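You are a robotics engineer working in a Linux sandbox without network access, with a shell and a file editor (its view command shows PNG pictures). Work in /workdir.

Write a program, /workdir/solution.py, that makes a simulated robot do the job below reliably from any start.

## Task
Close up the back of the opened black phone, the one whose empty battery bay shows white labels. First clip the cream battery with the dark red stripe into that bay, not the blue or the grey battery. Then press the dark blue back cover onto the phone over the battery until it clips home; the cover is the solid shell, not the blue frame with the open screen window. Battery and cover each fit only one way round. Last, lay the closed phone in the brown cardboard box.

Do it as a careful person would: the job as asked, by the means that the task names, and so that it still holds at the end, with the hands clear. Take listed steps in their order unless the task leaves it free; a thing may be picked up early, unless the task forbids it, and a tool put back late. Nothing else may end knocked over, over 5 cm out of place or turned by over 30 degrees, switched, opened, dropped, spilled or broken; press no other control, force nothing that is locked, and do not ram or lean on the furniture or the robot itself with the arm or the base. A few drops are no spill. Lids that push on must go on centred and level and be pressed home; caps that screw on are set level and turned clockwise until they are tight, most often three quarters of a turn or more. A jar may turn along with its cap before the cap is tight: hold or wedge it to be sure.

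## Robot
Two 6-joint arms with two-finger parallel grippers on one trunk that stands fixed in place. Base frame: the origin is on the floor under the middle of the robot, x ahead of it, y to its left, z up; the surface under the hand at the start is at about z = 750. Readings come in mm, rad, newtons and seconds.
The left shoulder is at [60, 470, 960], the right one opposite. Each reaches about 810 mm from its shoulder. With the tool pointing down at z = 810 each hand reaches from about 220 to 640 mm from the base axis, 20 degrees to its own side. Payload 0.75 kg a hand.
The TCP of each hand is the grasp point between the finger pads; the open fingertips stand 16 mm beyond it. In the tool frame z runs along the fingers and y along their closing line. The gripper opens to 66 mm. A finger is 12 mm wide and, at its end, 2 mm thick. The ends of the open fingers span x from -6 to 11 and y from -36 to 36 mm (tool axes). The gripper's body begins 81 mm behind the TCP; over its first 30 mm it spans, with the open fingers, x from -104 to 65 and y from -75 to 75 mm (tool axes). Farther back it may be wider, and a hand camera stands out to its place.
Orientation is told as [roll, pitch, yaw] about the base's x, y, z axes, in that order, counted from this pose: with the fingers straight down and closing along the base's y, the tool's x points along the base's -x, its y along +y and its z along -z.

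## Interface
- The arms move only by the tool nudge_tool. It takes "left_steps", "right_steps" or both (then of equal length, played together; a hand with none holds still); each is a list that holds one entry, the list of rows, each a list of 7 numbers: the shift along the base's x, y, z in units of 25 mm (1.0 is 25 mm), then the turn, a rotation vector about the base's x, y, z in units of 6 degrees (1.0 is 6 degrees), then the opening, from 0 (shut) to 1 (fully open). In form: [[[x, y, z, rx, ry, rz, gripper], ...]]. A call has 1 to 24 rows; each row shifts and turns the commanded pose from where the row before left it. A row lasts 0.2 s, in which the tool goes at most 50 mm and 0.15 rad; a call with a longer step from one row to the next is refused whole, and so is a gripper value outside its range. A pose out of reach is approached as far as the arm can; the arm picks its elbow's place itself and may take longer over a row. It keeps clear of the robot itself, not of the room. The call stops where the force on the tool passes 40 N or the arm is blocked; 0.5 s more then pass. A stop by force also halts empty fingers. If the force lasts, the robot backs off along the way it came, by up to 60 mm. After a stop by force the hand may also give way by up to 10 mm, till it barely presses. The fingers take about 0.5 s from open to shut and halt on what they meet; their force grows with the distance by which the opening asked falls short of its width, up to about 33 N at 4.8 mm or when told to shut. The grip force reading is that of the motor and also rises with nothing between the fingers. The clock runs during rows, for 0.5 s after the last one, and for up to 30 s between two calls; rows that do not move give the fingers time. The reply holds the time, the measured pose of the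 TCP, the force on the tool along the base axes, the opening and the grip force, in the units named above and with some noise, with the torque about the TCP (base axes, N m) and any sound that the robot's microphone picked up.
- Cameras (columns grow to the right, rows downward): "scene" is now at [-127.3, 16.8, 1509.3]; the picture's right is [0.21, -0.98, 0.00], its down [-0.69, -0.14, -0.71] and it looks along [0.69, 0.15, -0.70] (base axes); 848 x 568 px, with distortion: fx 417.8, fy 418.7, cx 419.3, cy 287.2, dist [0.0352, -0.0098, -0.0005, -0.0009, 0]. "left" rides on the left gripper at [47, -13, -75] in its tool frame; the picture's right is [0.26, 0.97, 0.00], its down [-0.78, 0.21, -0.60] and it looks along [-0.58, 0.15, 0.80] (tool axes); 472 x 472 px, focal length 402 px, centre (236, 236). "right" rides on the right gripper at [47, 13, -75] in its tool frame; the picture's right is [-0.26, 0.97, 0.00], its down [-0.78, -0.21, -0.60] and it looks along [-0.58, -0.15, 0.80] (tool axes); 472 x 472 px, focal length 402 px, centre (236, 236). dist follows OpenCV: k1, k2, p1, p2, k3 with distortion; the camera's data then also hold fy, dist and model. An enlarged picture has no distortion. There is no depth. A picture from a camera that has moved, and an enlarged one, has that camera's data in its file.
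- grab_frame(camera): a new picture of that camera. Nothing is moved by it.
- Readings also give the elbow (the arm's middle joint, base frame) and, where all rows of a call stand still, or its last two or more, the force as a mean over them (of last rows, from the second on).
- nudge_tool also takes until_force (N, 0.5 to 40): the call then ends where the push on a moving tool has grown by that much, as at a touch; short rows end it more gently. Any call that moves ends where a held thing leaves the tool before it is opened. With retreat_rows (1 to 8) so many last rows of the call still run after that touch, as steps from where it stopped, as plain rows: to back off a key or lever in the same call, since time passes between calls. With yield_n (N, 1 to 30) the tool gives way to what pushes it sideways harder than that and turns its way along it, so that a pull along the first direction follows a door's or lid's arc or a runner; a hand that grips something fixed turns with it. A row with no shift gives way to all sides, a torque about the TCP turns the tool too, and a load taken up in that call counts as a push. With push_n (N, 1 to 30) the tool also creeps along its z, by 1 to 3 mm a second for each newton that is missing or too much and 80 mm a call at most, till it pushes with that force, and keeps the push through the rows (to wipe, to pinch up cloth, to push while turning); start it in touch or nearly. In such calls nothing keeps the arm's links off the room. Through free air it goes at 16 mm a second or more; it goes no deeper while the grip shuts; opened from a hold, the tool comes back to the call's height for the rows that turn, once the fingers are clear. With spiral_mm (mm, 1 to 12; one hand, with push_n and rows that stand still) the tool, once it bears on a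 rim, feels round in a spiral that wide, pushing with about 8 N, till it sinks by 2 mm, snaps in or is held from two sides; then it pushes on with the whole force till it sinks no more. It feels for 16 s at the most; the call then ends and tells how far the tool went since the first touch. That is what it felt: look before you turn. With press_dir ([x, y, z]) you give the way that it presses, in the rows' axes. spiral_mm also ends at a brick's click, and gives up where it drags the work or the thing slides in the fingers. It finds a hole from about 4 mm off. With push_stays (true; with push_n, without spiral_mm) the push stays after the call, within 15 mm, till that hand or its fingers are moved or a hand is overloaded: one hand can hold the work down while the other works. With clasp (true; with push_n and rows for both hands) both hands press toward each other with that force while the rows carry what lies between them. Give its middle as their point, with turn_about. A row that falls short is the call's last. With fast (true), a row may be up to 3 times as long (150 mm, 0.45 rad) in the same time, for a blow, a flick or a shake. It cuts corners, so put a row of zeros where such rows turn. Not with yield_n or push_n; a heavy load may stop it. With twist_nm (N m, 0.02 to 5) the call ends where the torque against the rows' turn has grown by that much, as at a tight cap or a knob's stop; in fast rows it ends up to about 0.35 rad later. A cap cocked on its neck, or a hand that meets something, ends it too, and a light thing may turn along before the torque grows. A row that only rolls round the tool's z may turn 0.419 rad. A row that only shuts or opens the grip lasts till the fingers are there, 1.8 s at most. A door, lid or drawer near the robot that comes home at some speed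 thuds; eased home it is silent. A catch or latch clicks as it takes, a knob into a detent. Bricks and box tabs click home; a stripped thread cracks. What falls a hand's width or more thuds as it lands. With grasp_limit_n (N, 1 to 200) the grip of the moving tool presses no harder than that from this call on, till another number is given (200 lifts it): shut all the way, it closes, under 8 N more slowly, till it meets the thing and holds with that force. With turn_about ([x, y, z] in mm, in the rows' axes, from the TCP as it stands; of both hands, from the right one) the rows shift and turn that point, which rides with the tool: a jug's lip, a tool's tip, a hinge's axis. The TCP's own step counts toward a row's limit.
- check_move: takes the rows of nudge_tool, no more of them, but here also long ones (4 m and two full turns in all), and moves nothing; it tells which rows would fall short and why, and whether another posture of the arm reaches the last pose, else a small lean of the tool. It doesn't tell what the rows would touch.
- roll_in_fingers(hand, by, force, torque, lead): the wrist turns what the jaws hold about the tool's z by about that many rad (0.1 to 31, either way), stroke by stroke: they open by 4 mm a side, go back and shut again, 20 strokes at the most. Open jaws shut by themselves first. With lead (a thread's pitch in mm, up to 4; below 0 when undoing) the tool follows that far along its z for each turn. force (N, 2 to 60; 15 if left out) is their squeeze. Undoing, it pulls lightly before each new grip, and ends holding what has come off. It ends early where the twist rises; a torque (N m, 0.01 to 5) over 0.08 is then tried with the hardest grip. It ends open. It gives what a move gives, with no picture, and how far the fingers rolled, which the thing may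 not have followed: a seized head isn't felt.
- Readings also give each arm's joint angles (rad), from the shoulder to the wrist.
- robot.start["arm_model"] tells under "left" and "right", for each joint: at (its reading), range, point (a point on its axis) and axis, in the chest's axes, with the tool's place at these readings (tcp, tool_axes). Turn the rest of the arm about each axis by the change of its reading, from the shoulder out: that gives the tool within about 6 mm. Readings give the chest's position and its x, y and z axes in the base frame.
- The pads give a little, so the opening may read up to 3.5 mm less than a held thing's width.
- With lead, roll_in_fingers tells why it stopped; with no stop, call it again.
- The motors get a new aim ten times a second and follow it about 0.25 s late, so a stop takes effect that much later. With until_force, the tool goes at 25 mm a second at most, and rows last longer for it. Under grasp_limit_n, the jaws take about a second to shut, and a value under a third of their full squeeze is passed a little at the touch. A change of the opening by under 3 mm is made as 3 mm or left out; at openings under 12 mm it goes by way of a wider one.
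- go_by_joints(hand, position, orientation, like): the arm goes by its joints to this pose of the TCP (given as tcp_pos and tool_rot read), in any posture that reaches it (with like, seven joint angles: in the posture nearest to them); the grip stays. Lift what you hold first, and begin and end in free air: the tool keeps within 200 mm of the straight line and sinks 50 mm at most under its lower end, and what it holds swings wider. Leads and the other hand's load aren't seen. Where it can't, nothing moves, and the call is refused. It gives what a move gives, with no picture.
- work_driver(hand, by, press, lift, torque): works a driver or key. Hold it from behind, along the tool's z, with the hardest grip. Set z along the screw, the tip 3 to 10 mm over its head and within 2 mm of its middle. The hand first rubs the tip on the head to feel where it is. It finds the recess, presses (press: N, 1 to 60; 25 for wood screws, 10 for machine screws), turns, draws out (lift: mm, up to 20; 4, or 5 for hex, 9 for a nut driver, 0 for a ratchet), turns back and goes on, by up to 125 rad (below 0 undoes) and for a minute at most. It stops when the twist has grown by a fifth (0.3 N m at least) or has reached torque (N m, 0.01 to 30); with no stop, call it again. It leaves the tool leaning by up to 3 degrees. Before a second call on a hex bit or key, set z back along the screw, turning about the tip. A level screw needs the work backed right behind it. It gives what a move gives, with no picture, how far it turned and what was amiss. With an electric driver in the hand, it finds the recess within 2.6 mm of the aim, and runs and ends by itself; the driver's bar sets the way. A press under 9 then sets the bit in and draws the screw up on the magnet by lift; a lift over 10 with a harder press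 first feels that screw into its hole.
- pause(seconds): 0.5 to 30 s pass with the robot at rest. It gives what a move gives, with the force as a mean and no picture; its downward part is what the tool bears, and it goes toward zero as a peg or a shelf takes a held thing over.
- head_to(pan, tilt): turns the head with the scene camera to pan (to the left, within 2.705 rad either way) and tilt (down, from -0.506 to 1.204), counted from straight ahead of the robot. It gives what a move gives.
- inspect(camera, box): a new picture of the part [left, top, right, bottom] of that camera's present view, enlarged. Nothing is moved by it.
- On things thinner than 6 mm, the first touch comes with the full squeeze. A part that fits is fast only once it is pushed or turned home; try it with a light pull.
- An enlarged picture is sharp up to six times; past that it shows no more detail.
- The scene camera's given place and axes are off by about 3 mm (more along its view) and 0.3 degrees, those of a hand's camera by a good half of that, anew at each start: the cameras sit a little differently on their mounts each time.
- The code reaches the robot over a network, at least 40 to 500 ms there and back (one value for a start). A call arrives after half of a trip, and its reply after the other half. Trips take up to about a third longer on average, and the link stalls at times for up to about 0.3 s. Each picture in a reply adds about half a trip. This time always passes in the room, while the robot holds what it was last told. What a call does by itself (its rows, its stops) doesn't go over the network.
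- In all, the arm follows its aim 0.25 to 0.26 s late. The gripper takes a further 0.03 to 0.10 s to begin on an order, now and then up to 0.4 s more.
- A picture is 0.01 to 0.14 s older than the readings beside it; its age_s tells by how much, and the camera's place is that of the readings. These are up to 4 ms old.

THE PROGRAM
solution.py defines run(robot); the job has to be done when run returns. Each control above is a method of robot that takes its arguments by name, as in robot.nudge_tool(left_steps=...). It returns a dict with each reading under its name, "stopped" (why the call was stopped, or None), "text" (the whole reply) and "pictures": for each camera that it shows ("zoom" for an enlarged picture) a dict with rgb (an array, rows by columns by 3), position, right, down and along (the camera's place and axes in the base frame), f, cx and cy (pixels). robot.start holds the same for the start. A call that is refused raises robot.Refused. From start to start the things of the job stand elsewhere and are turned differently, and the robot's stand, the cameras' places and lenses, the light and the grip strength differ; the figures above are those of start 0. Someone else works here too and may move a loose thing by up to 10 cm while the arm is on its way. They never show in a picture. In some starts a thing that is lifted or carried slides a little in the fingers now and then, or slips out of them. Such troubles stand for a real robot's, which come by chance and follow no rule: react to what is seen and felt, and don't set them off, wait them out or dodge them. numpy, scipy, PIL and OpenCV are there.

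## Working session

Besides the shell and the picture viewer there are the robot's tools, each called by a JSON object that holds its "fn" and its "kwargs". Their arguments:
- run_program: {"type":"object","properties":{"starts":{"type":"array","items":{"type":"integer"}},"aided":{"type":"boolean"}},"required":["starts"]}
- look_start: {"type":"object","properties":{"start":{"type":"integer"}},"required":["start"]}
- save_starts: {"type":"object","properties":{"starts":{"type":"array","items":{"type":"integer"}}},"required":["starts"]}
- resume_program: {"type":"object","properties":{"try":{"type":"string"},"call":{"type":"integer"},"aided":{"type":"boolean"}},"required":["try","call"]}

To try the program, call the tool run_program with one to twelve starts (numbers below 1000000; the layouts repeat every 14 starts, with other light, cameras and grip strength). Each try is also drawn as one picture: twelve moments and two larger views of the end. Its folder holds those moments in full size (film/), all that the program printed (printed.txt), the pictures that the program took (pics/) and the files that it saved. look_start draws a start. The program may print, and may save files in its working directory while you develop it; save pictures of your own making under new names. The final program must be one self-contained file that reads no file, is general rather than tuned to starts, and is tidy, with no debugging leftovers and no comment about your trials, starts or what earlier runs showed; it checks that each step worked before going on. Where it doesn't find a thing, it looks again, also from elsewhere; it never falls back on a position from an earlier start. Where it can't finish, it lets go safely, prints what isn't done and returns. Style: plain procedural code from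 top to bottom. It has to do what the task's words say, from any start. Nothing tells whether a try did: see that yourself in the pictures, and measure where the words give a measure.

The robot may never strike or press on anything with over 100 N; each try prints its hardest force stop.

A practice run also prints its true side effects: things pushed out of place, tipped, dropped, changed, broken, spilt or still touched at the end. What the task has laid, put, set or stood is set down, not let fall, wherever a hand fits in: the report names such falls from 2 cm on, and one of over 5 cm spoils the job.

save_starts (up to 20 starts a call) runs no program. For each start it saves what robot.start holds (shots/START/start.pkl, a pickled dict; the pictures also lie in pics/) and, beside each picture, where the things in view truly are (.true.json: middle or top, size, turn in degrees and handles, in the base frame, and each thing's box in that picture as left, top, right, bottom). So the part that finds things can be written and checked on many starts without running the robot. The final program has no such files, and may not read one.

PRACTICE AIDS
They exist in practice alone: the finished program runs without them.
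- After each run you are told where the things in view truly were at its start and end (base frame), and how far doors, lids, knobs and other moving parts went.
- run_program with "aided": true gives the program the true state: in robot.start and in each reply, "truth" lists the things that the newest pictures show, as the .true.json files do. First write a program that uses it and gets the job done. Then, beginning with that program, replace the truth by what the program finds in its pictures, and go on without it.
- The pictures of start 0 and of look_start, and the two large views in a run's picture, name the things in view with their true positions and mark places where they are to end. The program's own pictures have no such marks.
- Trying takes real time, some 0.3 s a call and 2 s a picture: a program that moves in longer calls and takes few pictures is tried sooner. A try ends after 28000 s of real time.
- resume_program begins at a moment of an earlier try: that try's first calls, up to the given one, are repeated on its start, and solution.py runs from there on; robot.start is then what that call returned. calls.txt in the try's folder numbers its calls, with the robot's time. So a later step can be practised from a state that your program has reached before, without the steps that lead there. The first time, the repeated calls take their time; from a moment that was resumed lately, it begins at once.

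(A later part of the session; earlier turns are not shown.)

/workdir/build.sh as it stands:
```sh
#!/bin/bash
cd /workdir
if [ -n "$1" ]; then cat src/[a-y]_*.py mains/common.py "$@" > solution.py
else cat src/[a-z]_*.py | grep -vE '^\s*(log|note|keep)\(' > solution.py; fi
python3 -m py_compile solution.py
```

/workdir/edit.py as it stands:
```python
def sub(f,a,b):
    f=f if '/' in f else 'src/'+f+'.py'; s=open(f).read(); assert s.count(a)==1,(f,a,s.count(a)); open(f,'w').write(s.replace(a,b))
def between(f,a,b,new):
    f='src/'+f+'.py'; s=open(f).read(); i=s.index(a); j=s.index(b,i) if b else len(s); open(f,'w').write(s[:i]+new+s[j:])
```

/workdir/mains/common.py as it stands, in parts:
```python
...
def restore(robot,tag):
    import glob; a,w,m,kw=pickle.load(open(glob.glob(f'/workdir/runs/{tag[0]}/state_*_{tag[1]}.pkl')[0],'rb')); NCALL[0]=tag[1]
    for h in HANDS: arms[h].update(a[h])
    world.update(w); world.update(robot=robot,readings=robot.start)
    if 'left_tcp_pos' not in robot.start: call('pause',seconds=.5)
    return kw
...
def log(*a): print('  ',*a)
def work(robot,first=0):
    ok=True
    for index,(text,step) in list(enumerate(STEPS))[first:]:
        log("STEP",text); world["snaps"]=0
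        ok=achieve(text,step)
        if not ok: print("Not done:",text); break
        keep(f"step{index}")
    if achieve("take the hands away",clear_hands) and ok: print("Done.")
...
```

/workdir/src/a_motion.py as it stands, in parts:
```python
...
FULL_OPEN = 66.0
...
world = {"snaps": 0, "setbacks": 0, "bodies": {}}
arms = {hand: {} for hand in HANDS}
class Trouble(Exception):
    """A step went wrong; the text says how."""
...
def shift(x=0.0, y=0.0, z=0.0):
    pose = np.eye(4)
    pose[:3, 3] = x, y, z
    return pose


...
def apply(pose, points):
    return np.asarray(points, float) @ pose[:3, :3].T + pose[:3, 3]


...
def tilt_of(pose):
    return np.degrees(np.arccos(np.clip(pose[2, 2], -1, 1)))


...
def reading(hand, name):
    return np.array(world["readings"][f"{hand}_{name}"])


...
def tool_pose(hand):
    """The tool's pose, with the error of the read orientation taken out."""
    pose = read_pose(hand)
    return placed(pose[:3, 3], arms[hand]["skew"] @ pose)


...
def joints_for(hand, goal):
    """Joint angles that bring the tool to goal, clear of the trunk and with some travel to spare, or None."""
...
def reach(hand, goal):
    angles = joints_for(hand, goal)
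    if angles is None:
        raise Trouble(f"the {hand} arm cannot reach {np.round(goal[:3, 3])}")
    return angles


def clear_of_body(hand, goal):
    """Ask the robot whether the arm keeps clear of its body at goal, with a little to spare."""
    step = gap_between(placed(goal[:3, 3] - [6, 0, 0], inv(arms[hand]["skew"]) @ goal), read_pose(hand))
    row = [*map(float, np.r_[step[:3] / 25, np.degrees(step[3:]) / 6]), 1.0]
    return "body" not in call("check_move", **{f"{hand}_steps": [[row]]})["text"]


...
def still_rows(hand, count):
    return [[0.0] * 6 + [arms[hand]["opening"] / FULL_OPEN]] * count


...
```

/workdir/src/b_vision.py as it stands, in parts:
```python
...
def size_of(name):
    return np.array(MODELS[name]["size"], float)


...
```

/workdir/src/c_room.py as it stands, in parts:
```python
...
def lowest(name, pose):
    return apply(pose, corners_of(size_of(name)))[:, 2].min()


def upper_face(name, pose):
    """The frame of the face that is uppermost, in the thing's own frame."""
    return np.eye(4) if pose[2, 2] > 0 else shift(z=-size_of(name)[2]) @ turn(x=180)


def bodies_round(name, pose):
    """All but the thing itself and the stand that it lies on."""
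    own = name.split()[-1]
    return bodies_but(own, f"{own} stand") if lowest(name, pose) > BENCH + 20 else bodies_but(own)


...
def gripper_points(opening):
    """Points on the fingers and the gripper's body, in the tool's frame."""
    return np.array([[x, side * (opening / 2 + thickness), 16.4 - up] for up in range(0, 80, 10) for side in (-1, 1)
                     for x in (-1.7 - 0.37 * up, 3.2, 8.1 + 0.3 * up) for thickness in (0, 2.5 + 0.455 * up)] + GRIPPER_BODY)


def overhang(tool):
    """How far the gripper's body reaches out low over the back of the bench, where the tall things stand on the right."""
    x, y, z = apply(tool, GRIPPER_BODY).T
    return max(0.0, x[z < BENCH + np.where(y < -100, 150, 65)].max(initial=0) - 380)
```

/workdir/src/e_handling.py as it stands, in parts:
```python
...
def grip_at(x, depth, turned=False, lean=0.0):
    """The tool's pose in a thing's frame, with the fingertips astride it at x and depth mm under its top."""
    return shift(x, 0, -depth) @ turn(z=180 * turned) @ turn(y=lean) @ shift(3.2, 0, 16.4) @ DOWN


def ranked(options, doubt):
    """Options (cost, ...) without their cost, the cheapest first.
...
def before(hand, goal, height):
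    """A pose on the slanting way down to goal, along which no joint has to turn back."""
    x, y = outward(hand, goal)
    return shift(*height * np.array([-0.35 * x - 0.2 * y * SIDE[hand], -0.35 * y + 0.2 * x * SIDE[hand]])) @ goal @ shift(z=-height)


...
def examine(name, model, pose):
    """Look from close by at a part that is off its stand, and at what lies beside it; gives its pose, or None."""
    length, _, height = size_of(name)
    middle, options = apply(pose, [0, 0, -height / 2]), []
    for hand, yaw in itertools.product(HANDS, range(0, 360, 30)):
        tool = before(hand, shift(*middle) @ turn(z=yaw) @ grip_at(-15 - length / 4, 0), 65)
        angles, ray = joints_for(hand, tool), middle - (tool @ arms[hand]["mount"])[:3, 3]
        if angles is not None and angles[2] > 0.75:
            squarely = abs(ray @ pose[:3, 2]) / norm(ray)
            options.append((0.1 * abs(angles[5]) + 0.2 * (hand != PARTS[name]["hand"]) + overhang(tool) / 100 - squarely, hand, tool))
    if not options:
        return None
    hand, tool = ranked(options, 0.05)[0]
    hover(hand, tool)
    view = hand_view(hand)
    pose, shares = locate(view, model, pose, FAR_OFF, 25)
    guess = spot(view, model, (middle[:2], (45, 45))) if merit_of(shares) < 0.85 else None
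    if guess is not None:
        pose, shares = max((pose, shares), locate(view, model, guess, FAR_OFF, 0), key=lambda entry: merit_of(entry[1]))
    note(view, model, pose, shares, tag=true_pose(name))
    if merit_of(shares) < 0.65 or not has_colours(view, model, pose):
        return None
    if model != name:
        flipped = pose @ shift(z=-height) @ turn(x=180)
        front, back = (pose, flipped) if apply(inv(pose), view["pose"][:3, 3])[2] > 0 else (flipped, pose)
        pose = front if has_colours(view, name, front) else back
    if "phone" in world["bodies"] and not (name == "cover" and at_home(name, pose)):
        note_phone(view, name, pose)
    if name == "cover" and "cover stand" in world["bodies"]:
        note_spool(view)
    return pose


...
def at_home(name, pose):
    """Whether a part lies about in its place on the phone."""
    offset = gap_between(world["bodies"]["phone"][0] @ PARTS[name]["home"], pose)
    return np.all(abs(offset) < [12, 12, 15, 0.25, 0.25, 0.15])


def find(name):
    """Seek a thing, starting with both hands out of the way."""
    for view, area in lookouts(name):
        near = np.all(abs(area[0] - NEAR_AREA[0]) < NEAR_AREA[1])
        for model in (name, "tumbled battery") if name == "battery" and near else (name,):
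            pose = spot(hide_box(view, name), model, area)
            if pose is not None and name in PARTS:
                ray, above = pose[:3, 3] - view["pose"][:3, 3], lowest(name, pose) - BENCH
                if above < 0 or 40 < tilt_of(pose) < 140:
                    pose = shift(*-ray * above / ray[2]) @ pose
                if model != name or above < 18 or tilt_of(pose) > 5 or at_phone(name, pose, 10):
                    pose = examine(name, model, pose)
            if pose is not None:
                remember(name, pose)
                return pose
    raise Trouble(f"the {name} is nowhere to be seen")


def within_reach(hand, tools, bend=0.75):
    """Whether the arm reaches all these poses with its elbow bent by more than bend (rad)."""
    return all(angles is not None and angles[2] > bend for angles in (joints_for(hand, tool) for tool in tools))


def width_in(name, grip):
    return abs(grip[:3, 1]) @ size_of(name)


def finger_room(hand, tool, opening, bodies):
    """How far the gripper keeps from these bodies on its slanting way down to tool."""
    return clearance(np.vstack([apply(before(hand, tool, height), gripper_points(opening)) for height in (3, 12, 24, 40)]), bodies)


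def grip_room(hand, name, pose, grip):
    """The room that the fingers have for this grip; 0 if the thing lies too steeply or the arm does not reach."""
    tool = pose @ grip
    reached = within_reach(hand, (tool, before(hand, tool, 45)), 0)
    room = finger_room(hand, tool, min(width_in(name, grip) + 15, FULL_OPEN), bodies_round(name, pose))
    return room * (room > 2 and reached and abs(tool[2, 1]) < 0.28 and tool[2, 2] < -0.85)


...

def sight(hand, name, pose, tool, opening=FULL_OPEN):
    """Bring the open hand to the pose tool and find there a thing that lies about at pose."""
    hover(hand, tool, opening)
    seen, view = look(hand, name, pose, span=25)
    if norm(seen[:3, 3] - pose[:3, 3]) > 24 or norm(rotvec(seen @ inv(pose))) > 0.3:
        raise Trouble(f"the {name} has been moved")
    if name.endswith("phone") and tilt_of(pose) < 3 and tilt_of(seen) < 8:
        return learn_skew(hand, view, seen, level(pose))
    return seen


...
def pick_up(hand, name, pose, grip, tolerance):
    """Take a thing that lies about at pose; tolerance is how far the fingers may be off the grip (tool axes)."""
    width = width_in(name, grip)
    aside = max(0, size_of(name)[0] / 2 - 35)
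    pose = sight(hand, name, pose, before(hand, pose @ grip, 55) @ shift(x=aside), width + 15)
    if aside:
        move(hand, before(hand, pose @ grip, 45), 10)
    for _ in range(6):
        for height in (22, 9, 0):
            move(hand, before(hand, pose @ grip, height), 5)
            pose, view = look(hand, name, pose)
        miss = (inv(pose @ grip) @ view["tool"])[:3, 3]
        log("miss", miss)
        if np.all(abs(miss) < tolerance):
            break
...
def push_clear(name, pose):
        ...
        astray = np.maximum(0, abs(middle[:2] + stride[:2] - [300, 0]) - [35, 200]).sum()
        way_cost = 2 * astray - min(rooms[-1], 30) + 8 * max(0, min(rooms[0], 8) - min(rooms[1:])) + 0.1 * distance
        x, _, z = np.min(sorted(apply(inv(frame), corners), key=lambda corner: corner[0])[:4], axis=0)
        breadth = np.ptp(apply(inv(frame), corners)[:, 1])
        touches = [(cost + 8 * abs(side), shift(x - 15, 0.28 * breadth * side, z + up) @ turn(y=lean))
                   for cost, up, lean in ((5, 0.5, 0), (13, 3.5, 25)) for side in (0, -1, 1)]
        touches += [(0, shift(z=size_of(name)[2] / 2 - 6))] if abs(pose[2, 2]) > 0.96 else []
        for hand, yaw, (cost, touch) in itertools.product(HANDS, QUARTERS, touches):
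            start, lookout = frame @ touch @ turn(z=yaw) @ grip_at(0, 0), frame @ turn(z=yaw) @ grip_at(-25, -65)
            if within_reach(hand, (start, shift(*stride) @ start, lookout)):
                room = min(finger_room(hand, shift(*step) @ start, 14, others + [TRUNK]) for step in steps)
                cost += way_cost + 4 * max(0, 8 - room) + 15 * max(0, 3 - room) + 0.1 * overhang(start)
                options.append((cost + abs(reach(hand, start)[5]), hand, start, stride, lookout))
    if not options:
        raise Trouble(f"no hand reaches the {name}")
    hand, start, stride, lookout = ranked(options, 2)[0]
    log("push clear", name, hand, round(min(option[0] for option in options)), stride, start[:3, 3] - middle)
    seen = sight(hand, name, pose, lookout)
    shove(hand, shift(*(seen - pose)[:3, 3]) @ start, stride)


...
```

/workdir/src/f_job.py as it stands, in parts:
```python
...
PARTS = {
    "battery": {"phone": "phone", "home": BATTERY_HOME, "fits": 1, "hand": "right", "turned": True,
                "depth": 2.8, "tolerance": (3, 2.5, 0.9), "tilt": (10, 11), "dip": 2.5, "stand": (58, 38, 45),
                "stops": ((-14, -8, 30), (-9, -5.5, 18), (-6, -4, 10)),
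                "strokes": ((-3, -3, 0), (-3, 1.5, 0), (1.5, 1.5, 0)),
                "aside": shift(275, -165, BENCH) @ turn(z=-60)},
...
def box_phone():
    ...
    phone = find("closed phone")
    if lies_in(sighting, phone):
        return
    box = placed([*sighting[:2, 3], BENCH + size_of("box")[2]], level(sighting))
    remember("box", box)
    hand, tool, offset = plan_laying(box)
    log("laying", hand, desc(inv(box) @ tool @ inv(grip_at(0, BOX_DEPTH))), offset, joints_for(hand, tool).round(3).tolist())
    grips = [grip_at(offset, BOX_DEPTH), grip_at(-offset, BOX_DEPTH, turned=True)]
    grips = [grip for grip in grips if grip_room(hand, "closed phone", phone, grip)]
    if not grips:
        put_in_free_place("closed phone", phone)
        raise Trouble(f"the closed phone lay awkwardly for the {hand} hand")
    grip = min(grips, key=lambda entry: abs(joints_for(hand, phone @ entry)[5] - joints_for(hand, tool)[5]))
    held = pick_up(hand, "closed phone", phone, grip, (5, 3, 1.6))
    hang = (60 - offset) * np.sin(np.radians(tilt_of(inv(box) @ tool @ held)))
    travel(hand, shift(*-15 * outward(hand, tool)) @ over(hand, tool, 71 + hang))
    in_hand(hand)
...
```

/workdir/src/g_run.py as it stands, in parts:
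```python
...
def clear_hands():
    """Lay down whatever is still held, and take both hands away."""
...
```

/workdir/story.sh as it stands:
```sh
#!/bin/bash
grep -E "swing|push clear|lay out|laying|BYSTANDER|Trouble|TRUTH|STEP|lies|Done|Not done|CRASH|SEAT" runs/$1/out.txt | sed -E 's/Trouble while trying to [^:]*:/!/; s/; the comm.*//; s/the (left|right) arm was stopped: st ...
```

View /workdir/runs/057_start88/film.png

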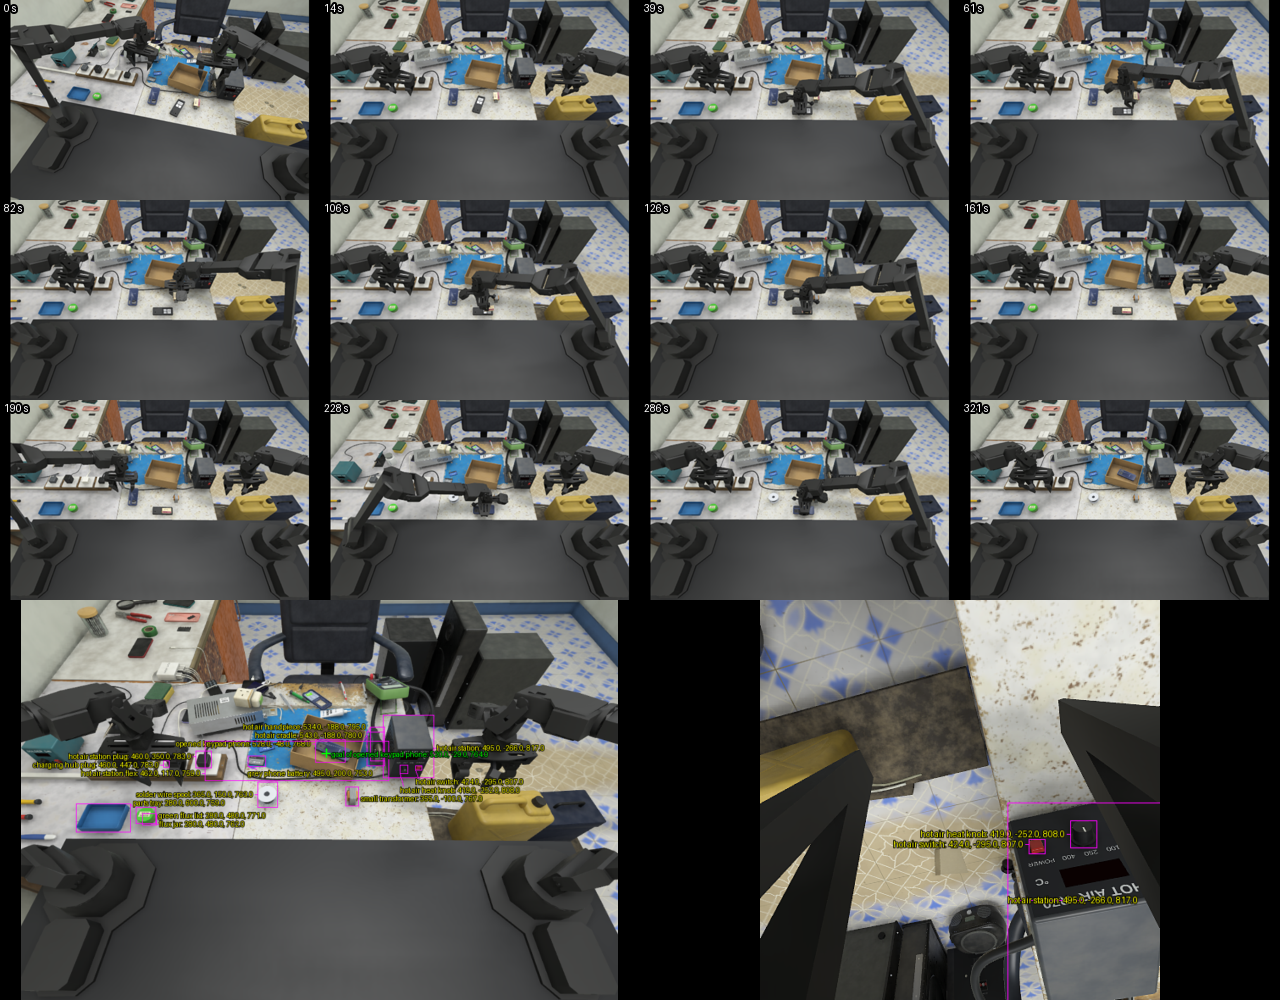

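```bash
cd /workdir; ls runs/057_start88/film; awk '/STEP lay/{c=1} c' runs/057_start88/out.txt | grep -E "down|BYST|box|lies" | cut -c1-150; python3 - <<'EOF'
import cv2,glob
fs=sorted(glob.glob('/workdir/runs/057_start88/film/*'))
ims=[cv2.imread(f) for f in fs if 'end' not in f]
print([i.shape for i in ims][:2],fs[-3:])
a=[cv2.resize(ims[k][130:300,360:580],None,fx=3,fy=3,interpolation=cv2.INTER_CUBIC) for k in (7,11)]
cv2.imwrite('/workdir/tmp/a.png',cv2.hconcat(a))
EOF
```

```text
00_0s.png
01_14s.png
02_39s.png
03_61s.png
04_82s.png
05_106s.png
06_126s.png
07_161s.png
08_190s.png
09_228s.png
10_286s.png
11_321s.png
   STEP lay the phone in the box
  [57] #183 box [524.3 -34.3 814.2] rpy [  -3.6   -0.  -104.3] body:0.99 
  [65] #201 box [523.3 -33.2 814.4] rpy [  -3.6    0.1 -104. ] body:0.94 
   down 27 slope 23.3 [-6.8 -5.5  3.7] [-2.1 -1.2 25. ]
   down 20 slope 23.8 [-16.8 -13.6   6.7] [ 0.1 -0.1 23.5]
   down 13 slope 16.4 [-16.6 -13.1   6.4] [ 1.6  2.4 16.4]
   BYSTANDER box for repaired phones # 210 [522. -28. 785.  76.] -> [519. -31. 787.  75.]
   down 6 slope 4.7 [-9.9 -7.7  7.8] [-2.2 -1.2  4.1]
   BYSTANDER box for repaired phones # 213 [519. -31. 787.  75.] -> [519. -32. 791.  75.]
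   lies [ 14.1   6.5 -37.4] rpy [ -1.    6.2 -10.1]
[(400, 640, 3), (400, 640, 3)] ['/workdir/runs/057_start88/film/09_228s.png', '/workdir/runs/057_start88/film/10_286s.png', '/workdir/runs/057_start88/film/11_321s.png']
```

View /workdir/tmp/a.png

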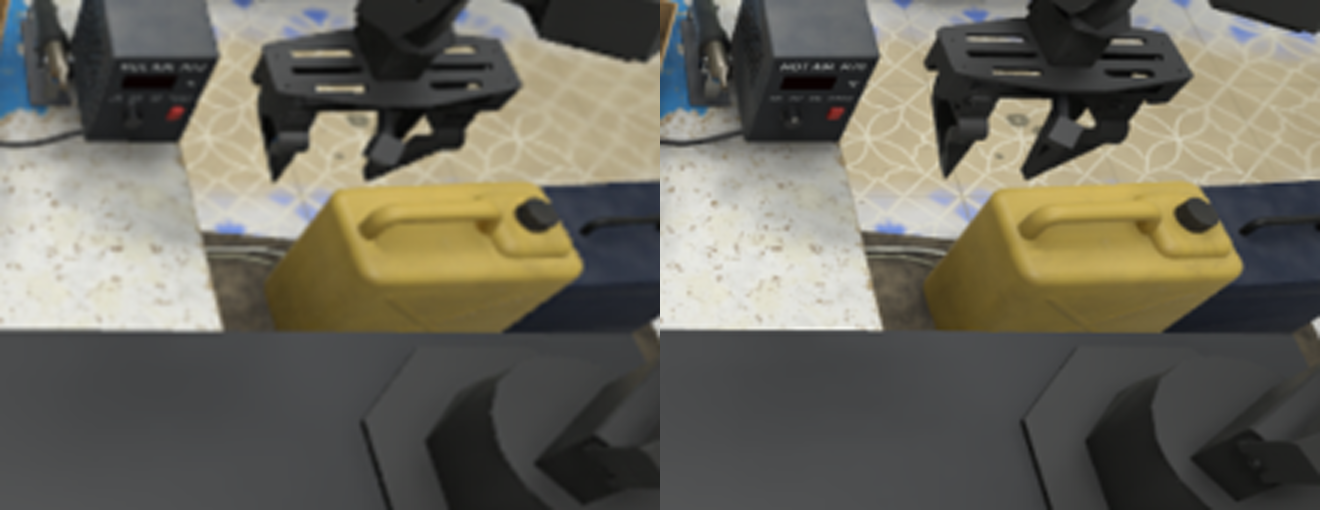

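```bash
cd /workdir; python3 - <<'EOF'
import cv2,glob
fs=sorted(glob.glob('/workdir/runs/057_start88/film/*'))
ims=[cv2.imread(f) for f in fs]
a=[cv2.resize(ims[k][105:215,275:405],None,fx=4,fy=4,interpolation=cv2.INTER_CUBIC) for k in (7,11)]
cv2.imwrite('/workdir/tmp/a.png',cv2.hconcat(a))
EOF
```

```text
(no output)
```

View /workdir/tmp/a.png

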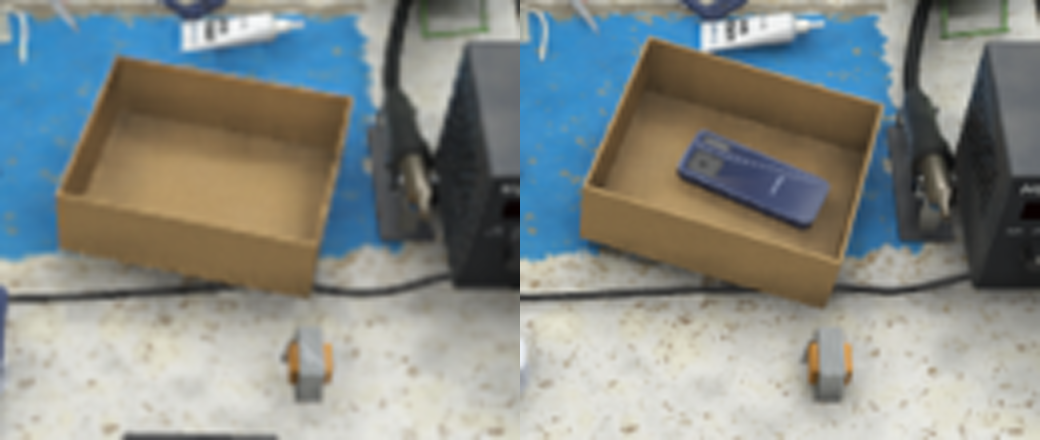

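```bash
cd /workdir; cat > /tmp/e.py <<'EOF'
from edit import *
sub('e_handling','''"""Look from close by at a part that is off its stand, and at what lies beside it; gives its pose, or None."""''',
'''"""Look from close by at a thing that may have fallen, and at what lies beside it; gives its pose, or None."""''')
sub('e_handling','''            options.append((0.1 * abs(angles[5]) + 0.2 * (hand != PARTS[name]["hand"]) + overhang(tool) / 100 - squarely, hand, tool))''',
'''            foreign = name in PARTS and hand != PARTS[name]["hand"]
            options.append((0.1 * abs(angles[5]) + 0.2 * foreign + overhang(tool) / 100 - squarely, hand, tool))''')
sub('e_handling','''    if "phone" in world["bodies"] and not (name == "cover" and at_home(name, pose)):''',
'''    if name in PARTS and "phone" in world["bodies"] and not (name == "cover" and at_home(name, pose)):''')
sub('e_handling','''                    pose = examine(name, model, pose)
''','''                    pose = examine(name, model, pose)
            elif pose is not None and name != "box" and near and tilt_of(pose) > 4:
                pose = examine(name, model, pose)
''')
between('e_handling','def grip_room(','def sight(','''def lookout(hand, name, tool):
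    """The pose on the way to tool from which the camera has the whole thing in view."""
    return before(hand, tool, 55) @ shift(x=max(0, size_of(name)[0] / 2 - 35))


def grip_room(hand, name, pose, grip):
    """The room that the fingers have for this grip; 0 if the thing lies too steeply or the arm does not reach."""
    tool = pose @ grip
    if abs(tool[2, 1]) > 0.28 or tool[2, 2] > -0.85 or not within_reach(hand, (tool, lookout(hand, name, tool)), 0.55):
        return 0
    room = finger_room(hand, tool, min(width_in(name, grip) + 15, FULL_OPEN), bodies_round(name, pose))
    return room * (room > 2)


def choose_grip(name, pose, goal, depth, hands, turns, spread=(0, -0.12, 0.12, -0.24, 0.24, -0.34, 0.34)):
    """The hand and grip that bring a thing from pose to goal with the fingers clear, or None.

    The first hand is preferred. A leaning thing rocks when it is touched, so it is taken deeper where there is room.
    The phone is thick enough for leaning fingers, which reach farther.
    """
    face, options = upper_face(name, pose), []
    extras = (0, 3) if tilt_of(pose @ face) > 8 else (0,)
    leans = (0,) if name in PARTS else (0, -18, 18, -36, 36)
    for hand, turned, x, deeper, lean in itertools.product(hands, turns, size_of(name)[0] * np.array(spread), extras, leans):
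        grip = face @ grip_at(x, depth + deeper, turned, lean)
        room = grip_room(hand, name, pose, grip)
        last = joints_for(hand, shift(z=5) @ goal @ face @ grip_at(x, depth, turned)) if room else None
        if last is not None:
            first = joints_for(hand, pose @ grip)
            sunk = lowest(name, pose) - apply(pose @ grip, gripper_points(width_in(name, grip) + 15))[:, 2].min()
            cost = 4 * hands.index(hand) + 2 * abs(last[5] - first[5]) + 0.15 * abs(x) + 2 * max(0, 10 - room) + 0.5 * abs(lean)
            cost += 40 * max(0, 0.8 - first[2]) + 0.15 * overhang(pose @ grip) + 5 * max(0, sunk + 0.5) - 2.5 * deeper
            options.append((cost, hand, grip))
    return next((option for option in ranked(options, 0.7)[:8] if clear_of_body(option[0], pose @ option[1])), None)


''')
sub('e_handling','''    aside = max(0, size_of(name)[0] / 2 - 35)
    pose = sight(hand, name, pose, before(hand, pose @ grip, 55) @ shift(x=aside), width + 15)
    if aside:
''','''    pose = sight(hand, name, pose, lookout(hand, name, pose @ grip), width + 15)
    if name.split()[-1] != "battery":
''')
sub('e_handling','start, lookout = frame @ touch','start, above = frame @ touch')
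sub('e_handling','(start, shift(*stride) @ start, lookout))','(start, shift(*stride) @ start, above))')
sub('e_handling','hand, start, stride, lookout))','hand, start, stride, above))')
sub('e_handling','hand, start, stride, lookout = ranked','hand, start, stride, above = ranked')
sub('e_handling','seen = sight(hand, name, pose, lookout)','seen = sight(hand, name, pose, above)')
sub('f_job','''    grips = [grip for grip in grips if grip_room(hand, "closed phone", phone, grip)]''','''    grips = [grip for grip in grips if tilt_of(phone) < 8 and grip_room(hand, "closed phone", phone, grip) > 5]''')
EOF
PYTHONPATH=. python3 /tmp/e.py; grep -n "lookout" src/*.py | cut -c1-140
cat > mains/drops.py <<'EOF'
_play=play
DROPS={}; ORIGIN={}
def play(hand,rows):
    load=arms[hand].get('load')
    if not load: ORIGIN.pop(hand,None)
    if load in DROPS and DROPS[load] and arms[hand]['opening']==0 and np.any(np.array(rows)[:,:6]):
        o=ORIGIN.setdefault(hand,tool_pose(hand)[:3,3])
        p=tool_pose(hand)[:3,3]+25*np.cumsum(np.array(rows)[:,:3],axis=0)
        hit=np.flatnonzero(norm((p-o)[:,:2],axis=1)>DROPS[load][0])
        if len(hit):
            DROPS[load].pop(0); k=hit[0]+1
            _play(hand,rows[:k]+still_rows(hand,1)); log('FORCED at',tool_pose(hand)[:3,3]); arms[hand]['opening']=min(66,float(reading(hand,'opening'))+8); _play(hand,still_rows(hand,2))
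            arms[hand]['load']=None
            raise Trouble('FORCED the held thing left the tool')
    _play(hand,rows)
EOF
cat > mains/pdrop.py <<'EOF'
def test(robot):
    import glob
    for run,n,first,d in STATES:
        t=[l for l in open(f'/workdir/runs/{run}/calls.txt') if l.split()[:1]==[str(n)]][0].split()[1]
        if abs(float(t)-robot.start['time'])<6: break
    log('RESUME',run,n,d); restore(robot,(run,n)); DROPS['closed phone']=list(d)
    clear_hands(); work(robot,first)
EOF
echo "STATES=[('057_start74',179,3,[])]; ATTEMPTS=6" > tmp/cfg.py; ./build.sh mains/drops.py mains/pdrop.py tmp/cfg.py; for l in 1 3 13; do python3 mock.py $l | tail -1; done
```

```text
src/e_handling.py:88:def lookouts(name):
src/e_handling.py:147:    for view, area in lookouts(name):
src/e_handling.py:179:def lookout(hand, name, tool):
src/e_handling.py:187:    if abs(tool[2, 1]) > 0.28 or tool[2, 2] > -0.85 or not within_reach(hand, (tool, lookout(hand, name, tool)), 0.55)
src/e_handling.py:238:    pose = sight(hand, name, pose, lookout(hand, name, pose @ grip), width + 15)
1  172 elbow 0.88 lay out phone left [280 -30 760 -90] [ 3.2 0. 10.4] | !! Done.
3  172 elbow 0.91 lay out phone right [270 -30 760 -90] [-3.2 0. 10.4] | !! Done.
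13  172 elbow 0.91 lay out phone right [280  0 760 -90] [-42.  0.  10.4] | !! Done.
```

{"fn": "resume_program", "kwargs": {"try": "057_start74", "call": 179, "aided": true}}

```text
start 74: the program ran to its end; ended at 468 s after 103 calls; force stops 0; side effects: none; picture: runs/058_start74/film.png
truly, at the start (base frame, mm): opened keypad phone middle [313.0, 2.0, 756.0], turned 72.0 degrees; box for repaired phones top [520.0, -27.0, 758.0], turned 76.0 degrees; cream phone battery middle [350.0, -100.0, 788.0], turned 90.0 degrees; small transformer middle [354.0, -101.0, 767.0], turned 90.0 degrees; hot air heat knob middle [419.0, -252.0, 808.0], turned to -0.0 degrees (shut -120.0, open 120.0); hot air switch middle [424.0, -295.0, 807.0], turned to 12.0 degrees (shut 12.0, open -12.0); hot air station middle [495.0, -266.0, 817.0], turned -90.0 degrees; phone back cover middle [350.0, 150.0, 781.0], turned 90.0 degrees; hot air handpiece middle [534.0, -188.0, 795.0], turned -180.0 degrees; solder wire spool middle [366.0, 150.0, 763.0], turned 90.0 degrees; box for repaired phones middle [522.0, -28.0, 785.0], turned 76.0 degrees; hot air cradle middle [543.0, -188.0, 780.0], turned 90.0 degrees; hot air station flex middle [462.0, 116.0, 758.0]; grey phone battery middle [495.0, 200.0, 753.0], turned 172.0 degrees; hot air station plug middle [460.0, 350.0, 783.0], turned 90.0 degrees; blue phone battery middle [555.0, 175.0, 753.0], turned -160.0 degrees
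truly, at the end (base frame, mm): opened keypad phone middle [536.0, -44.0, 768.0], turned -25.0 degrees; box for repaired phones top [520.0, -27.0, 763.0], turned 76.0 degrees; hot air switch middle [424.0, -295.0, 807.0], turned to 12.0 degrees (shut 12.0, open -12.0); green flux lid middle [280.0, 480.0, 771.0], turned 90.0 degrees; hot air heat knob middle [419.0, -252.0, 808.0], turned to -0.0 degrees (shut -120.0, open 120.0); flux jar middle [280.0, 480.0, 762.0], turned 90.0 degrees; hot air station plug middle [460.0, 350.0, 783.0], turned 90.0 degrees; solder wire spool middle [366.0, 150.0, 763.0], turned 90.0 degrees; hot air station middle [495.0, -266.0, 817.0], turned -90.0 degrees; charging hub plug middle [460.0, 447.0, 783.0], turned 90.0 degrees; small transformer middle [354.0, -101.0, 767.0], turned 90.0 degrees; parts tray middle [280.0, 600.0, 759.0], turned 90.0 degrees; grey phone battery middle [495.0, 200.0, 753.0], turned 172.0 degrees; hot air station flex middle [462.0, 117.0, 759.0]; hot air handpiece middle [535.0, -189.0, 794.0], turned -179.0 degrees; hot air cradle middle [543.0, -188.0, 780.0], turned 90.0 degrees
truly, parts that move: hot air heat knob turns from -120 (shut) to 120 (open) degrees: -0 at the start, -0 to -0 on the way, -0 at the end; hot air switch turns from 12 (shut) to -12 (open) degrees: 12 at the start, 12 to 12 on the way, 12 at the end
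```

```bash
cd /workdir; ./story.sh 058_start74 170; grep -E "down|BYST" runs/058_start74/out.txt | cut -c1-140; python3 t_lay.py | cut -c1-150; cat t_lay.py | head -20
```

```text
 STEP lay the phone in the box
 laying right [-10.7 -7.5 -46.6] rpy [ 0. 25. 170.] 0 [0.662, 0.989, 1.003, 0.301, 0.792, 2.453]
 lay out closed phone right [270. -30. 762.] rpy [ 0. 0. -90.] [11.1 0. 7.4]
! the closed phone lay awkwardly for the right hand
 TRUTH phone[269, -31, 756] yaw -91 tilt 1 battery[363, -59, 783] yaw -99 tilt 19 cover[269, -30, 759] yaw -91 tilt 1
 laying right [ 10.7 7.5 -46.6] rpy [ 0. 25. -9.9] 0 [0.662, 0.989, 1.003, 0.301, 0.793, 2.453]
 BYSTANDER box for repaired phones # 270 [522. -28. 785. 76.] -> [520. -28. 788. 76.]
 BYSTANDER box for repaired phones # 276 [520. -28. 788. 76.] -> [520. -27. 785. 76.]
 BYSTANDER box for repaired phones # 279 [520. -27. 785. 76.] -> [520. -30. 791. 76.]
 lies [ 11.2 9.9 -37.8] rpy [ -1.4 6.2 -10.3]
Done.
   down 29 slope 22.1 [-20.9 -17.2   1.9] [-3.1 -2.3 26.3]
   BYSTANDER box for repaired phones # 270 [522. -28. 785.  76.] -> [520. -28. 788.  76.]
   down 22 slope 24.0 [-21.8 -18.    5.7] [ 0.7  1.  24.7]
   down 15 slope 19.0 [6.2 5.2 8.2] [ 0.8  0.8 19.2]
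   down 8 slope 11.1 [-8.2 -4.6  7.9] [ 1.   1.8 11.2]
   BYSTANDER box for repaired phones # 276 [520. -28. 788.  76.] -> [520. -27. 785.  76.]
   down 1 slope 2.9 [-0.3  1.   9.9] [0.3 1.3 2.7]
   BYSTANDER box for repaired phones # 279 [520. -27. 785.  76.] -> [520. -30. 791.  76.]
0 [549, 42] -176 l lean 28 off 0 elbow 0.92 0.97 sh 1.04 up -2 room ph 21 hand 13 566
1 [615, 85] 90 l lean 31 off 0 elbow 0.86 0.92 sh 1.08 up -2 room ph 17 hand 14 573
2 [557, -44] -10 r lean 31 off 0 elbow 0.82 0.89 sh 1.1 up -2 room ph 21 hand 13 576
3 [581, -29] 102 r lean 31 off 0 elbow 0.81 0.88 sh 1.1 up -2 room ph 16 hand 14 577
4 [520, -27] 76 r lean 22 off 0 elbow 0.98 1.0 sh 0.98 up -1 room ph 22 hand 17 560
5 [532, -66] 85 r lean 22 off 0 elbow 1.0 1.03 sh 0.98 up -1 room ph 17 hand 19 557
6 [575, -22] -77 r lean 31 off 0 elbow 0.86 0.92 sh 1.08 up -2 room ph 16 hand 12 573
7 [554, 12] -3 l lean 34 off 0 elbow 0.84 0.9 sh 1.09 up 6 room ph 22 hand 15 574
8 [574, -39] 174 r lean 34 off 0 elbow 0.85 0.93 sh 1.09 up -2 room ph 20 hand 9 573
9 [557, -8] -63 r lean 28 off 0 elbow 0.84 0.89 sh 1.08 up -2 room ph 17 hand 17 575
10 [550, 38] -180 l lean 28 off 0 elbow 0.89 0.95 sh 1.05 up -2 room ph 22 hand 17 569
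11 [593, -57] -21 r lean 31 off 0 elbow 0.89 0.94 sh 1.06 up -2 room ph 17 hand 14 570
12 [535, 0] 96 r lean 31 off 0 elbow 0.83 0.89 sh 1.09 up -2 room ph 16 hand 14 575
13 [505, 11] -87 l lean 28 off 0 elbow 0.95 0.99 sh 1.01 up -2 room ph 17 hand 16 563
from lib import *
def log(*a): pass
class R: pass
for s in range(14):
    r=R(); r.start=pickle.load(open(f'shots/{s}/start.pkl','rb')); world['bodies']={}; begin(r)
    B=[t for t in json.load(open(glob.glob(f'shots/{s}/pics/*scene*.true.json')[0]))['things'] if t['name'].startswith('box') and 'top' in t][0]; BOX=shift(*B['top'])@shift(z=58)@turn(z=B['yaw'])
    remember('box',BOX); t=time.time()
    h,tool,off=plan_laying(BOX); walls=bodies_but()
    ph=level(tool@inv(grip_at(0,BOX_DEPTH)))@shift(-off)
    pts=apply(tool,gripper_points(58))
    hi=joints_for(h,over(h,tool,95))
    print(s,[int(v) for v in B['top'][:2]],int(B['yaw']),h[0],'lean',round(tilt_of(tool@DOWN)),'off',off,'elbow',round(float(joints_for(h,tool)[2]),2),hi is not None and round(float(hi[2]),2),'sh',round(float(joints_for(h,tool)[1]),2),'up',round(tool[2,3]-16.4*np.cos(np.radians(tilt_of(tool@DOWN)))-BOX[2,3]+52.5),'room ph',round(float(clearance(apply(ph,outline('closed phone')),walls))),'hand',round(float(clearance(pts,walls))),round(norm(apply(tool,[0,0,-200])[:2]-[60,470*SIDE[h]])))
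```

```bash
cd /workdir; for s in 83 85 86 84 82 87; do f=$(ls runs/057_start$s/state_step2_*); n=${f##*_}; n=${n%.pkl}; echo $s $n $(grep "^$n " runs/057_start$s/calls.txt); done
```

```text
83 153 153 250.9 s grab_frame
85 380 380 503.3 s grab_frame
86 154 154 239.9 s grab_frame
84 155 155 239.8 s grab_frame
82 155 155 228.4 s grab_frame
87 215 215 294.4 s grab_frame
```

```bash
cd /workdir; echo "STATES=[('057_start83',153,3,[65]),('057_start85',380,3,[115]),('057_start86',154,3,[105]),('057_start82',155,3,[150])]; ATTEMPTS=6" > tmp/cfg.py; ./build.sh mains/drops.py mains/pdrop.py tmp/cfg.py
```

```text
(no output)
```

{"fn": "resume_program", "kwargs": {"try": "057_start83", "call": 153, "aided": true}}

```text
start 83: the program ran to its end; ended at 536 s after 123 calls; force stops 0; side effects: none; picture: runs/059_start83/film.png
truly, at the start (base frame, mm): opened keypad phone middle [330.0, 14.0, 756.0], turned 89.0 degrees; box for repaired phones top [505.0, 11.0, 757.0], turned -87.0 degrees; cream phone battery middle [350.0, -50.0, 788.0], turned 90.0 degrees; small transformer middle [354.0, -51.0, 767.0], turned 90.0 degrees; phone back cover middle [350.0, 200.0, 781.0], turned 90.0 degrees; hot air heat knob middle [419.0, -202.0, 808.0], turned to -0.0 degrees (shut -120.0, open 120.0); solder wire spool middle [366.0, 200.0, 763.0], turned 90.0 degrees; hot air station plug middle [460.0, 400.0, 783.0], turned 90.0 degrees; hot air switch middle [424.0, -245.0, 807.0], turned to 12.0 degrees (shut 12.0, open -12.0); hot air station middle [495.0, -216.0, 817.0], turned -90.0 degrees; hot air station flex middle [465.0, 167.0, 760.0]; grey phone battery middle [495.0, 250.0, 753.0], turned 172.0 degrees; box for repaired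 phones middle [506.0, 11.0, 785.0], turned -87.0 degrees; hot air handpiece middle [534.0, -138.0, 795.0], turned -180.0 degrees; blue phone battery middle [555.0, 225.0, 753.0], turned -160.0 degrees; hot air cradle middle [543.0, -138.0, 780.0], turned 90.0 degrees
truly, at the end (base frame, mm): opened keypad phone middle [506.0, 21.0, 762.0], turned -86.0 degrees; box for repaired phones top [506.0, 9.0, 756.0], turned -86.0 degrees; hot air switch middle [424.0, -245.0, 807.0], turned to 12.0 degrees (shut 12.0, open -12.0); hot air heat knob middle [419.0, -202.0, 808.0], turned to -0.0 degrees (shut -120.0, open 120.0); solder wire spool middle [366.0, 200.0, 763.0], turned 90.0 degrees; hot air station plug middle [460.0, 400.0, 783.0], turned 90.0 degrees; green flux lid middle [280.0, 530.0, 771.0], turned 90.0 degrees; flux jar middle [280.0, 530.0, 762.0], turned 90.0 degrees; hot air station middle [495.0, -216.0, 817.0], turned -90.0 degrees; charging hub plug middle [460.0, 497.0, 783.0], turned 90.0 degrees; grey phone battery middle [495.0, 250.0, 753.0], turned 172.0 degrees; hot air station flex middle [466.0, 166.0, 760.0]; small transformer middle [354.0, -51.0, 767.0], turned 90.0 degrees; black phone charger middle [460.0, 594.0, 792.0], turned 90.0 degrees; blue phone battery middle [555.0, 225.0, 753.0], turned -160.0 degrees; parts tray middle [280.0, 650.0, 759.0], turned 90.0 degrees
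truly, parts that move: hot air heat knob turns from -120 (shut) to 120 (open) degrees: -0 at the start, -0 to -0 on the way, -0 at the end; hot air switch turns from 12 (shut) to -12 (open) degrees: 12 at the start, 12 to 12 on the way, 12 at the end
```

{"fn": "resume_program", "kwargs": {"try": "057_start85", "call": 380, "aided": true}}

```text
start 85: the program ran to its end; ended at 612 s after 61 calls; force stops 0; side effects: none; picture: runs/060_start85/film.png
truly, at the start (base frame, mm): opened keypad phone middle [285.0, 116.0, 756.0], turned 105.0 degrees; box for repaired phones top [615.0, 85.0, 752.0], turned 90.0 degrees; cream phone battery middle [400.0, -50.0, 788.0], turned 90.0 degrees; small transformer middle [404.0, -51.0, 767.0], turned 90.0 degrees; phone back cover middle [400.0, 200.0, 781.0], turned 90.0 degrees; hot air heat knob middle [469.0, -202.0, 808.0], turned to -0.0 degrees (shut -120.0, open 120.0); solder wire spool middle [416.0, 200.0, 763.0], turned 90.0 degrees; hot air switch middle [474.0, -245.0, 807.0], turned to 12.0 degrees (shut 12.0, open -12.0); hot air station middle [545.0, -216.0, 817.0], turned -90.0 degrees; hot air station flex middle [513.0, 168.0, 757.0]; hot air station plug middle [510.0, 400.0, 783.0], turned 90.0 degrees; grey phone battery middle [545.0, 250.0, 753.0], turned 172.0 degrees; hot air handpiece middle [584.0, -138.0, 795.0], turned -180.0 degrees; hot air cradle middle [593.0, -138.0, 780.0], turned 90.0 degrees; blue phone battery middle [605.0, 225.0, 753.0], turned -160.0 degrees; charging hub plug middle [510.0, 497.0, 783.0], turned 90.0 degrees
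truly, at the end (base frame, mm): opened keypad phone middle [616.0, 104.0, 759.0], turned -90.0 degrees; box for repaired phones top [614.0, 85.0, 752.0], turned 90.0 degrees; hot air switch middle [474.0, -245.0, 807.0], turned to 12.0 degrees (shut 12.0, open -12.0); solder wire spool middle [416.0, 200.0, 763.0], turned 90.0 degrees; green flux lid middle [330.0, 530.0, 771.0], turned 90.0 degrees; hot air heat knob middle [469.0, -202.0, 808.0], turned to -0.0 degrees (shut -120.0, open 120.0); flux jar middle [330.0, 530.0, 762.0], turned 90.0 degrees; hot air station plug middle [510.0, 400.0, 783.0], turned 90.0 degrees; hot air station middle [545.0, -216.0, 817.0], turned -90.0 degrees; small transformer middle [404.0, -51.0, 767.0], turned 90.0 degrees; grey phone battery middle [545.0, 250.0, 753.0], turned 172.0 degrees; hot air station flex middle [513.0, 168.0, 757.0]; parts tray middle [330.0, 650.0, 759.0], turned 90.0 degrees; blue phone battery middle [605.0, 225.0, 753.0], turned -160.0 degrees; hot air handpiece middle [584.0, -138.0, 795.0], turned -180.0 degrees; hot air cradle middle [593.0, -138.0, 780.0], turned 90.0 degrees
truly, parts that move: hot air heat knob turns from -120 (shut) to 120 (open) degrees: -0 at the start, -0 to -0 on the way, -0 at the end; hot air switch turns from 12 (shut) to -12 (open) degrees: 12 at the start, 12 to 12 on the way, 12 at the end; tweezer leg turns from 0 (shut) to 3 (open) degrees: -0 at the start, -0 to -0 on the way, -0 at the end
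```

{"fn": "resume_program", "kwargs": {"try": "057_start86", "call": 154, "aided": true}}

```text
start 86: the program ran to its end; ended at 439 s after 93 calls; force stops 0; side effects: none; picture: runs/061_start86/film.png
truly, at the start (base frame, mm): opened keypad phone middle [311.0, -18.0, 756.0], turned 81.0 degrees; box for repaired phones top [557.0, -44.0, 752.0], turned -10.0 degrees; cream phone battery middle [350.0, -100.0, 788.0], turned 90.0 degrees; small transformer middle [354.0, -101.0, 767.0], turned 90.0 degrees; hot air heat knob middle [419.0, -252.0, 808.0], turned to -0.0 degrees (shut -120.0, open 120.0); hot air switch middle [424.0, -295.0, 807.0], turned to 12.0 degrees (shut 12.0, open -12.0); hot air station middle [495.0, -266.0, 817.0], turned -90.0 degrees; hot air handpiece middle [534.0, -188.0, 795.0], turned -180.0 degrees; phone back cover middle [350.0, 150.0, 781.0], turned 90.0 degrees; hot air cradle middle [543.0, -188.0, 780.0], turned 90.0 degrees; solder wire spool middle [366.0, 150.0, 763.0], turned 90.0 degrees; box for repaired phones middle [557.0, -44.0, 780.0], turned -10.0 degrees; hot air station flex middle [463.0, 118.0, 757.0]; grey phone battery middle [495.0, 200.0, 753.0], turned 172.0 degrees; hot air station plug middle [460.0, 350.0, 783.0], turned 90.0 degrees; blue phone battery middle [555.0, 175.0, 753.0], turned -160.0 degrees
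truly, at the end (base frame, mm): opened keypad phone middle [550.0, -39.0, 759.0], turned 90.0 degrees; box for repaired phones top [562.0, -46.0, 752.0], turned -8.0 degrees; hot air switch middle [424.0, -295.0, 807.0], turned to 12.0 degrees (shut 12.0, open -12.0); hot air heat knob middle [419.0, -252.0, 808.0], turned to -0.0 degrees (shut -120.0, open 120.0); green flux lid middle [280.0, 480.0, 771.0], turned 90.0 degrees; flux jar middle [280.0, 480.0, 762.0], turned 90.0 degrees; hot air station plug middle [460.0, 350.0, 783.0], turned 90.0 degrees; solder wire spool middle [366.0, 150.0, 763.0], turned 90.0 degrees; hot air station middle [495.0, -266.0, 817.0], turned -90.0 degrees; small transformer middle [354.0, -100.0, 767.0], turned 90.0 degrees; parts tray middle [280.0, 600.0, 759.0], turned 90.0 degrees; grey phone battery middle [495.0, 200.0, 753.0], turned 172.0 degrees; hot air station flex middle [463.0, 118.0, 757.0]; hot air handpiece middle [534.0, -188.0, 795.0], turned -180.0 degrees; hot air cradle middle [543.0, -188.0, 780.0], turned 90.0 degrees; blue phone battery middle [555.0, 175.0, 753.0], turned -160.0 degrees
truly, parts that move: hot air heat knob turns from -120 (shut) to 120 (open) degrees: -0 at the start, -0 to -0 on the way, -0 at the end; hot air switch turns from 12 (shut) to -12 (open) degrees: 12 at the start, 12 to 12 on the way, 12 at the end
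```

{"fn": "resume_program", "kwargs": {"try": "057_start82", "call": 155, "aided": true}}

```text
start 82: the program ran to its end; ended at 423 s after 99 calls; force stops 0; side effects: none; picture: runs/062_start82/film.png
truly, at the start (base frame, mm): opened keypad phone middle [297.0, 64.0, 756.0], turned 76.0 degrees; box for repaired phones top [535.0, 0.0, 752.0], turned 96.0 degrees; cream phone battery middle [350.0, -100.0, 788.0], turned 90.0 degrees; small transformer middle [355.0, -100.0, 767.0], turned 90.0 degrees; hot air heat knob middle [419.0, -252.0, 808.0], turned to -0.0 degrees (shut -120.0, open 120.0); hot air switch middle [424.0, -295.0, 807.0], turned to 12.0 degrees (shut 12.0, open -12.0); hot air station middle [495.0, -266.0, 817.0], turned -90.0 degrees; hot air handpiece middle [534.0, -188.0, 795.0], turned -180.0 degrees; box for repaired phones middle [535.0, 0.0, 780.0], turned 96.0 degrees; phone back cover middle [350.0, 150.0, 781.0], turned 90.0 degrees; hot air cradle middle [543.0, -188.0, 780.0], turned 90.0 degrees; solder wire spool middle [365.0, 150.0, 763.0], turned 90.0 degrees; hot air station flex middle [463.0, 118.0, 757.0]; grey phone battery middle [495.0, 200.0, 753.0], turned 172.0 degrees; blue phone battery middle [555.0, 175.0, 753.0], turned -160.0 degrees; hot air station plug middle [460.0, 350.0, 783.0], turned 90.0 degrees
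truly, at the end (base frame, mm): opened keypad phone middle [544.0, -30.0, 759.0], turned 93.0 degrees; box for repaired phones top [535.0, 0.0, 752.0], turned 96.0 degrees; hot air switch middle [424.0, -295.0, 807.0], turned to 12.0 degrees (shut 12.0, open -12.0); hot air heat knob middle [419.0, -252.0, 808.0], turned to -0.0 degrees (shut -120.0, open 120.0); green flux lid middle [280.0, 480.0, 771.0], turned 90.0 degrees; flux jar middle [280.0, 480.0, 762.0], turned 90.0 degrees; hot air station plug middle [460.0, 350.0, 783.0], turned 90.0 degrees; solder wire spool middle [365.0, 150.0, 763.0], turned 90.0 degrees; hot air station middle [495.0, -266.0, 817.0], turned -90.0 degrees; charging hub plug middle [460.0, 447.0, 783.0], turned 90.0 degrees; small transformer middle [355.0, -100.0, 767.0], turned 90.0 degrees; parts tray middle [280.0, 600.0, 759.0], turned 90.0 degrees; grey phone battery middle [495.0, 200.0, 753.0], turned 172.0 degrees; hot air station flex middle [463.0, 118.0, 757.0]; hot air handpiece middle [534.0, -188.0, 795.0], turned -180.0 degrees; hot air cradle middle [543.0, -188.0, 780.0], turned 90.0 degrees
truly, parts that move: hot air heat knob turns from -120 (shut) to 120 (open) degrees: -0 at the start, -0 to -0 on the way, -0 at the end; hot air switch turns from 12 (shut) to -12 (open) degrees: 12 at the start, 12 to 12 on the way, 12 at the end
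```

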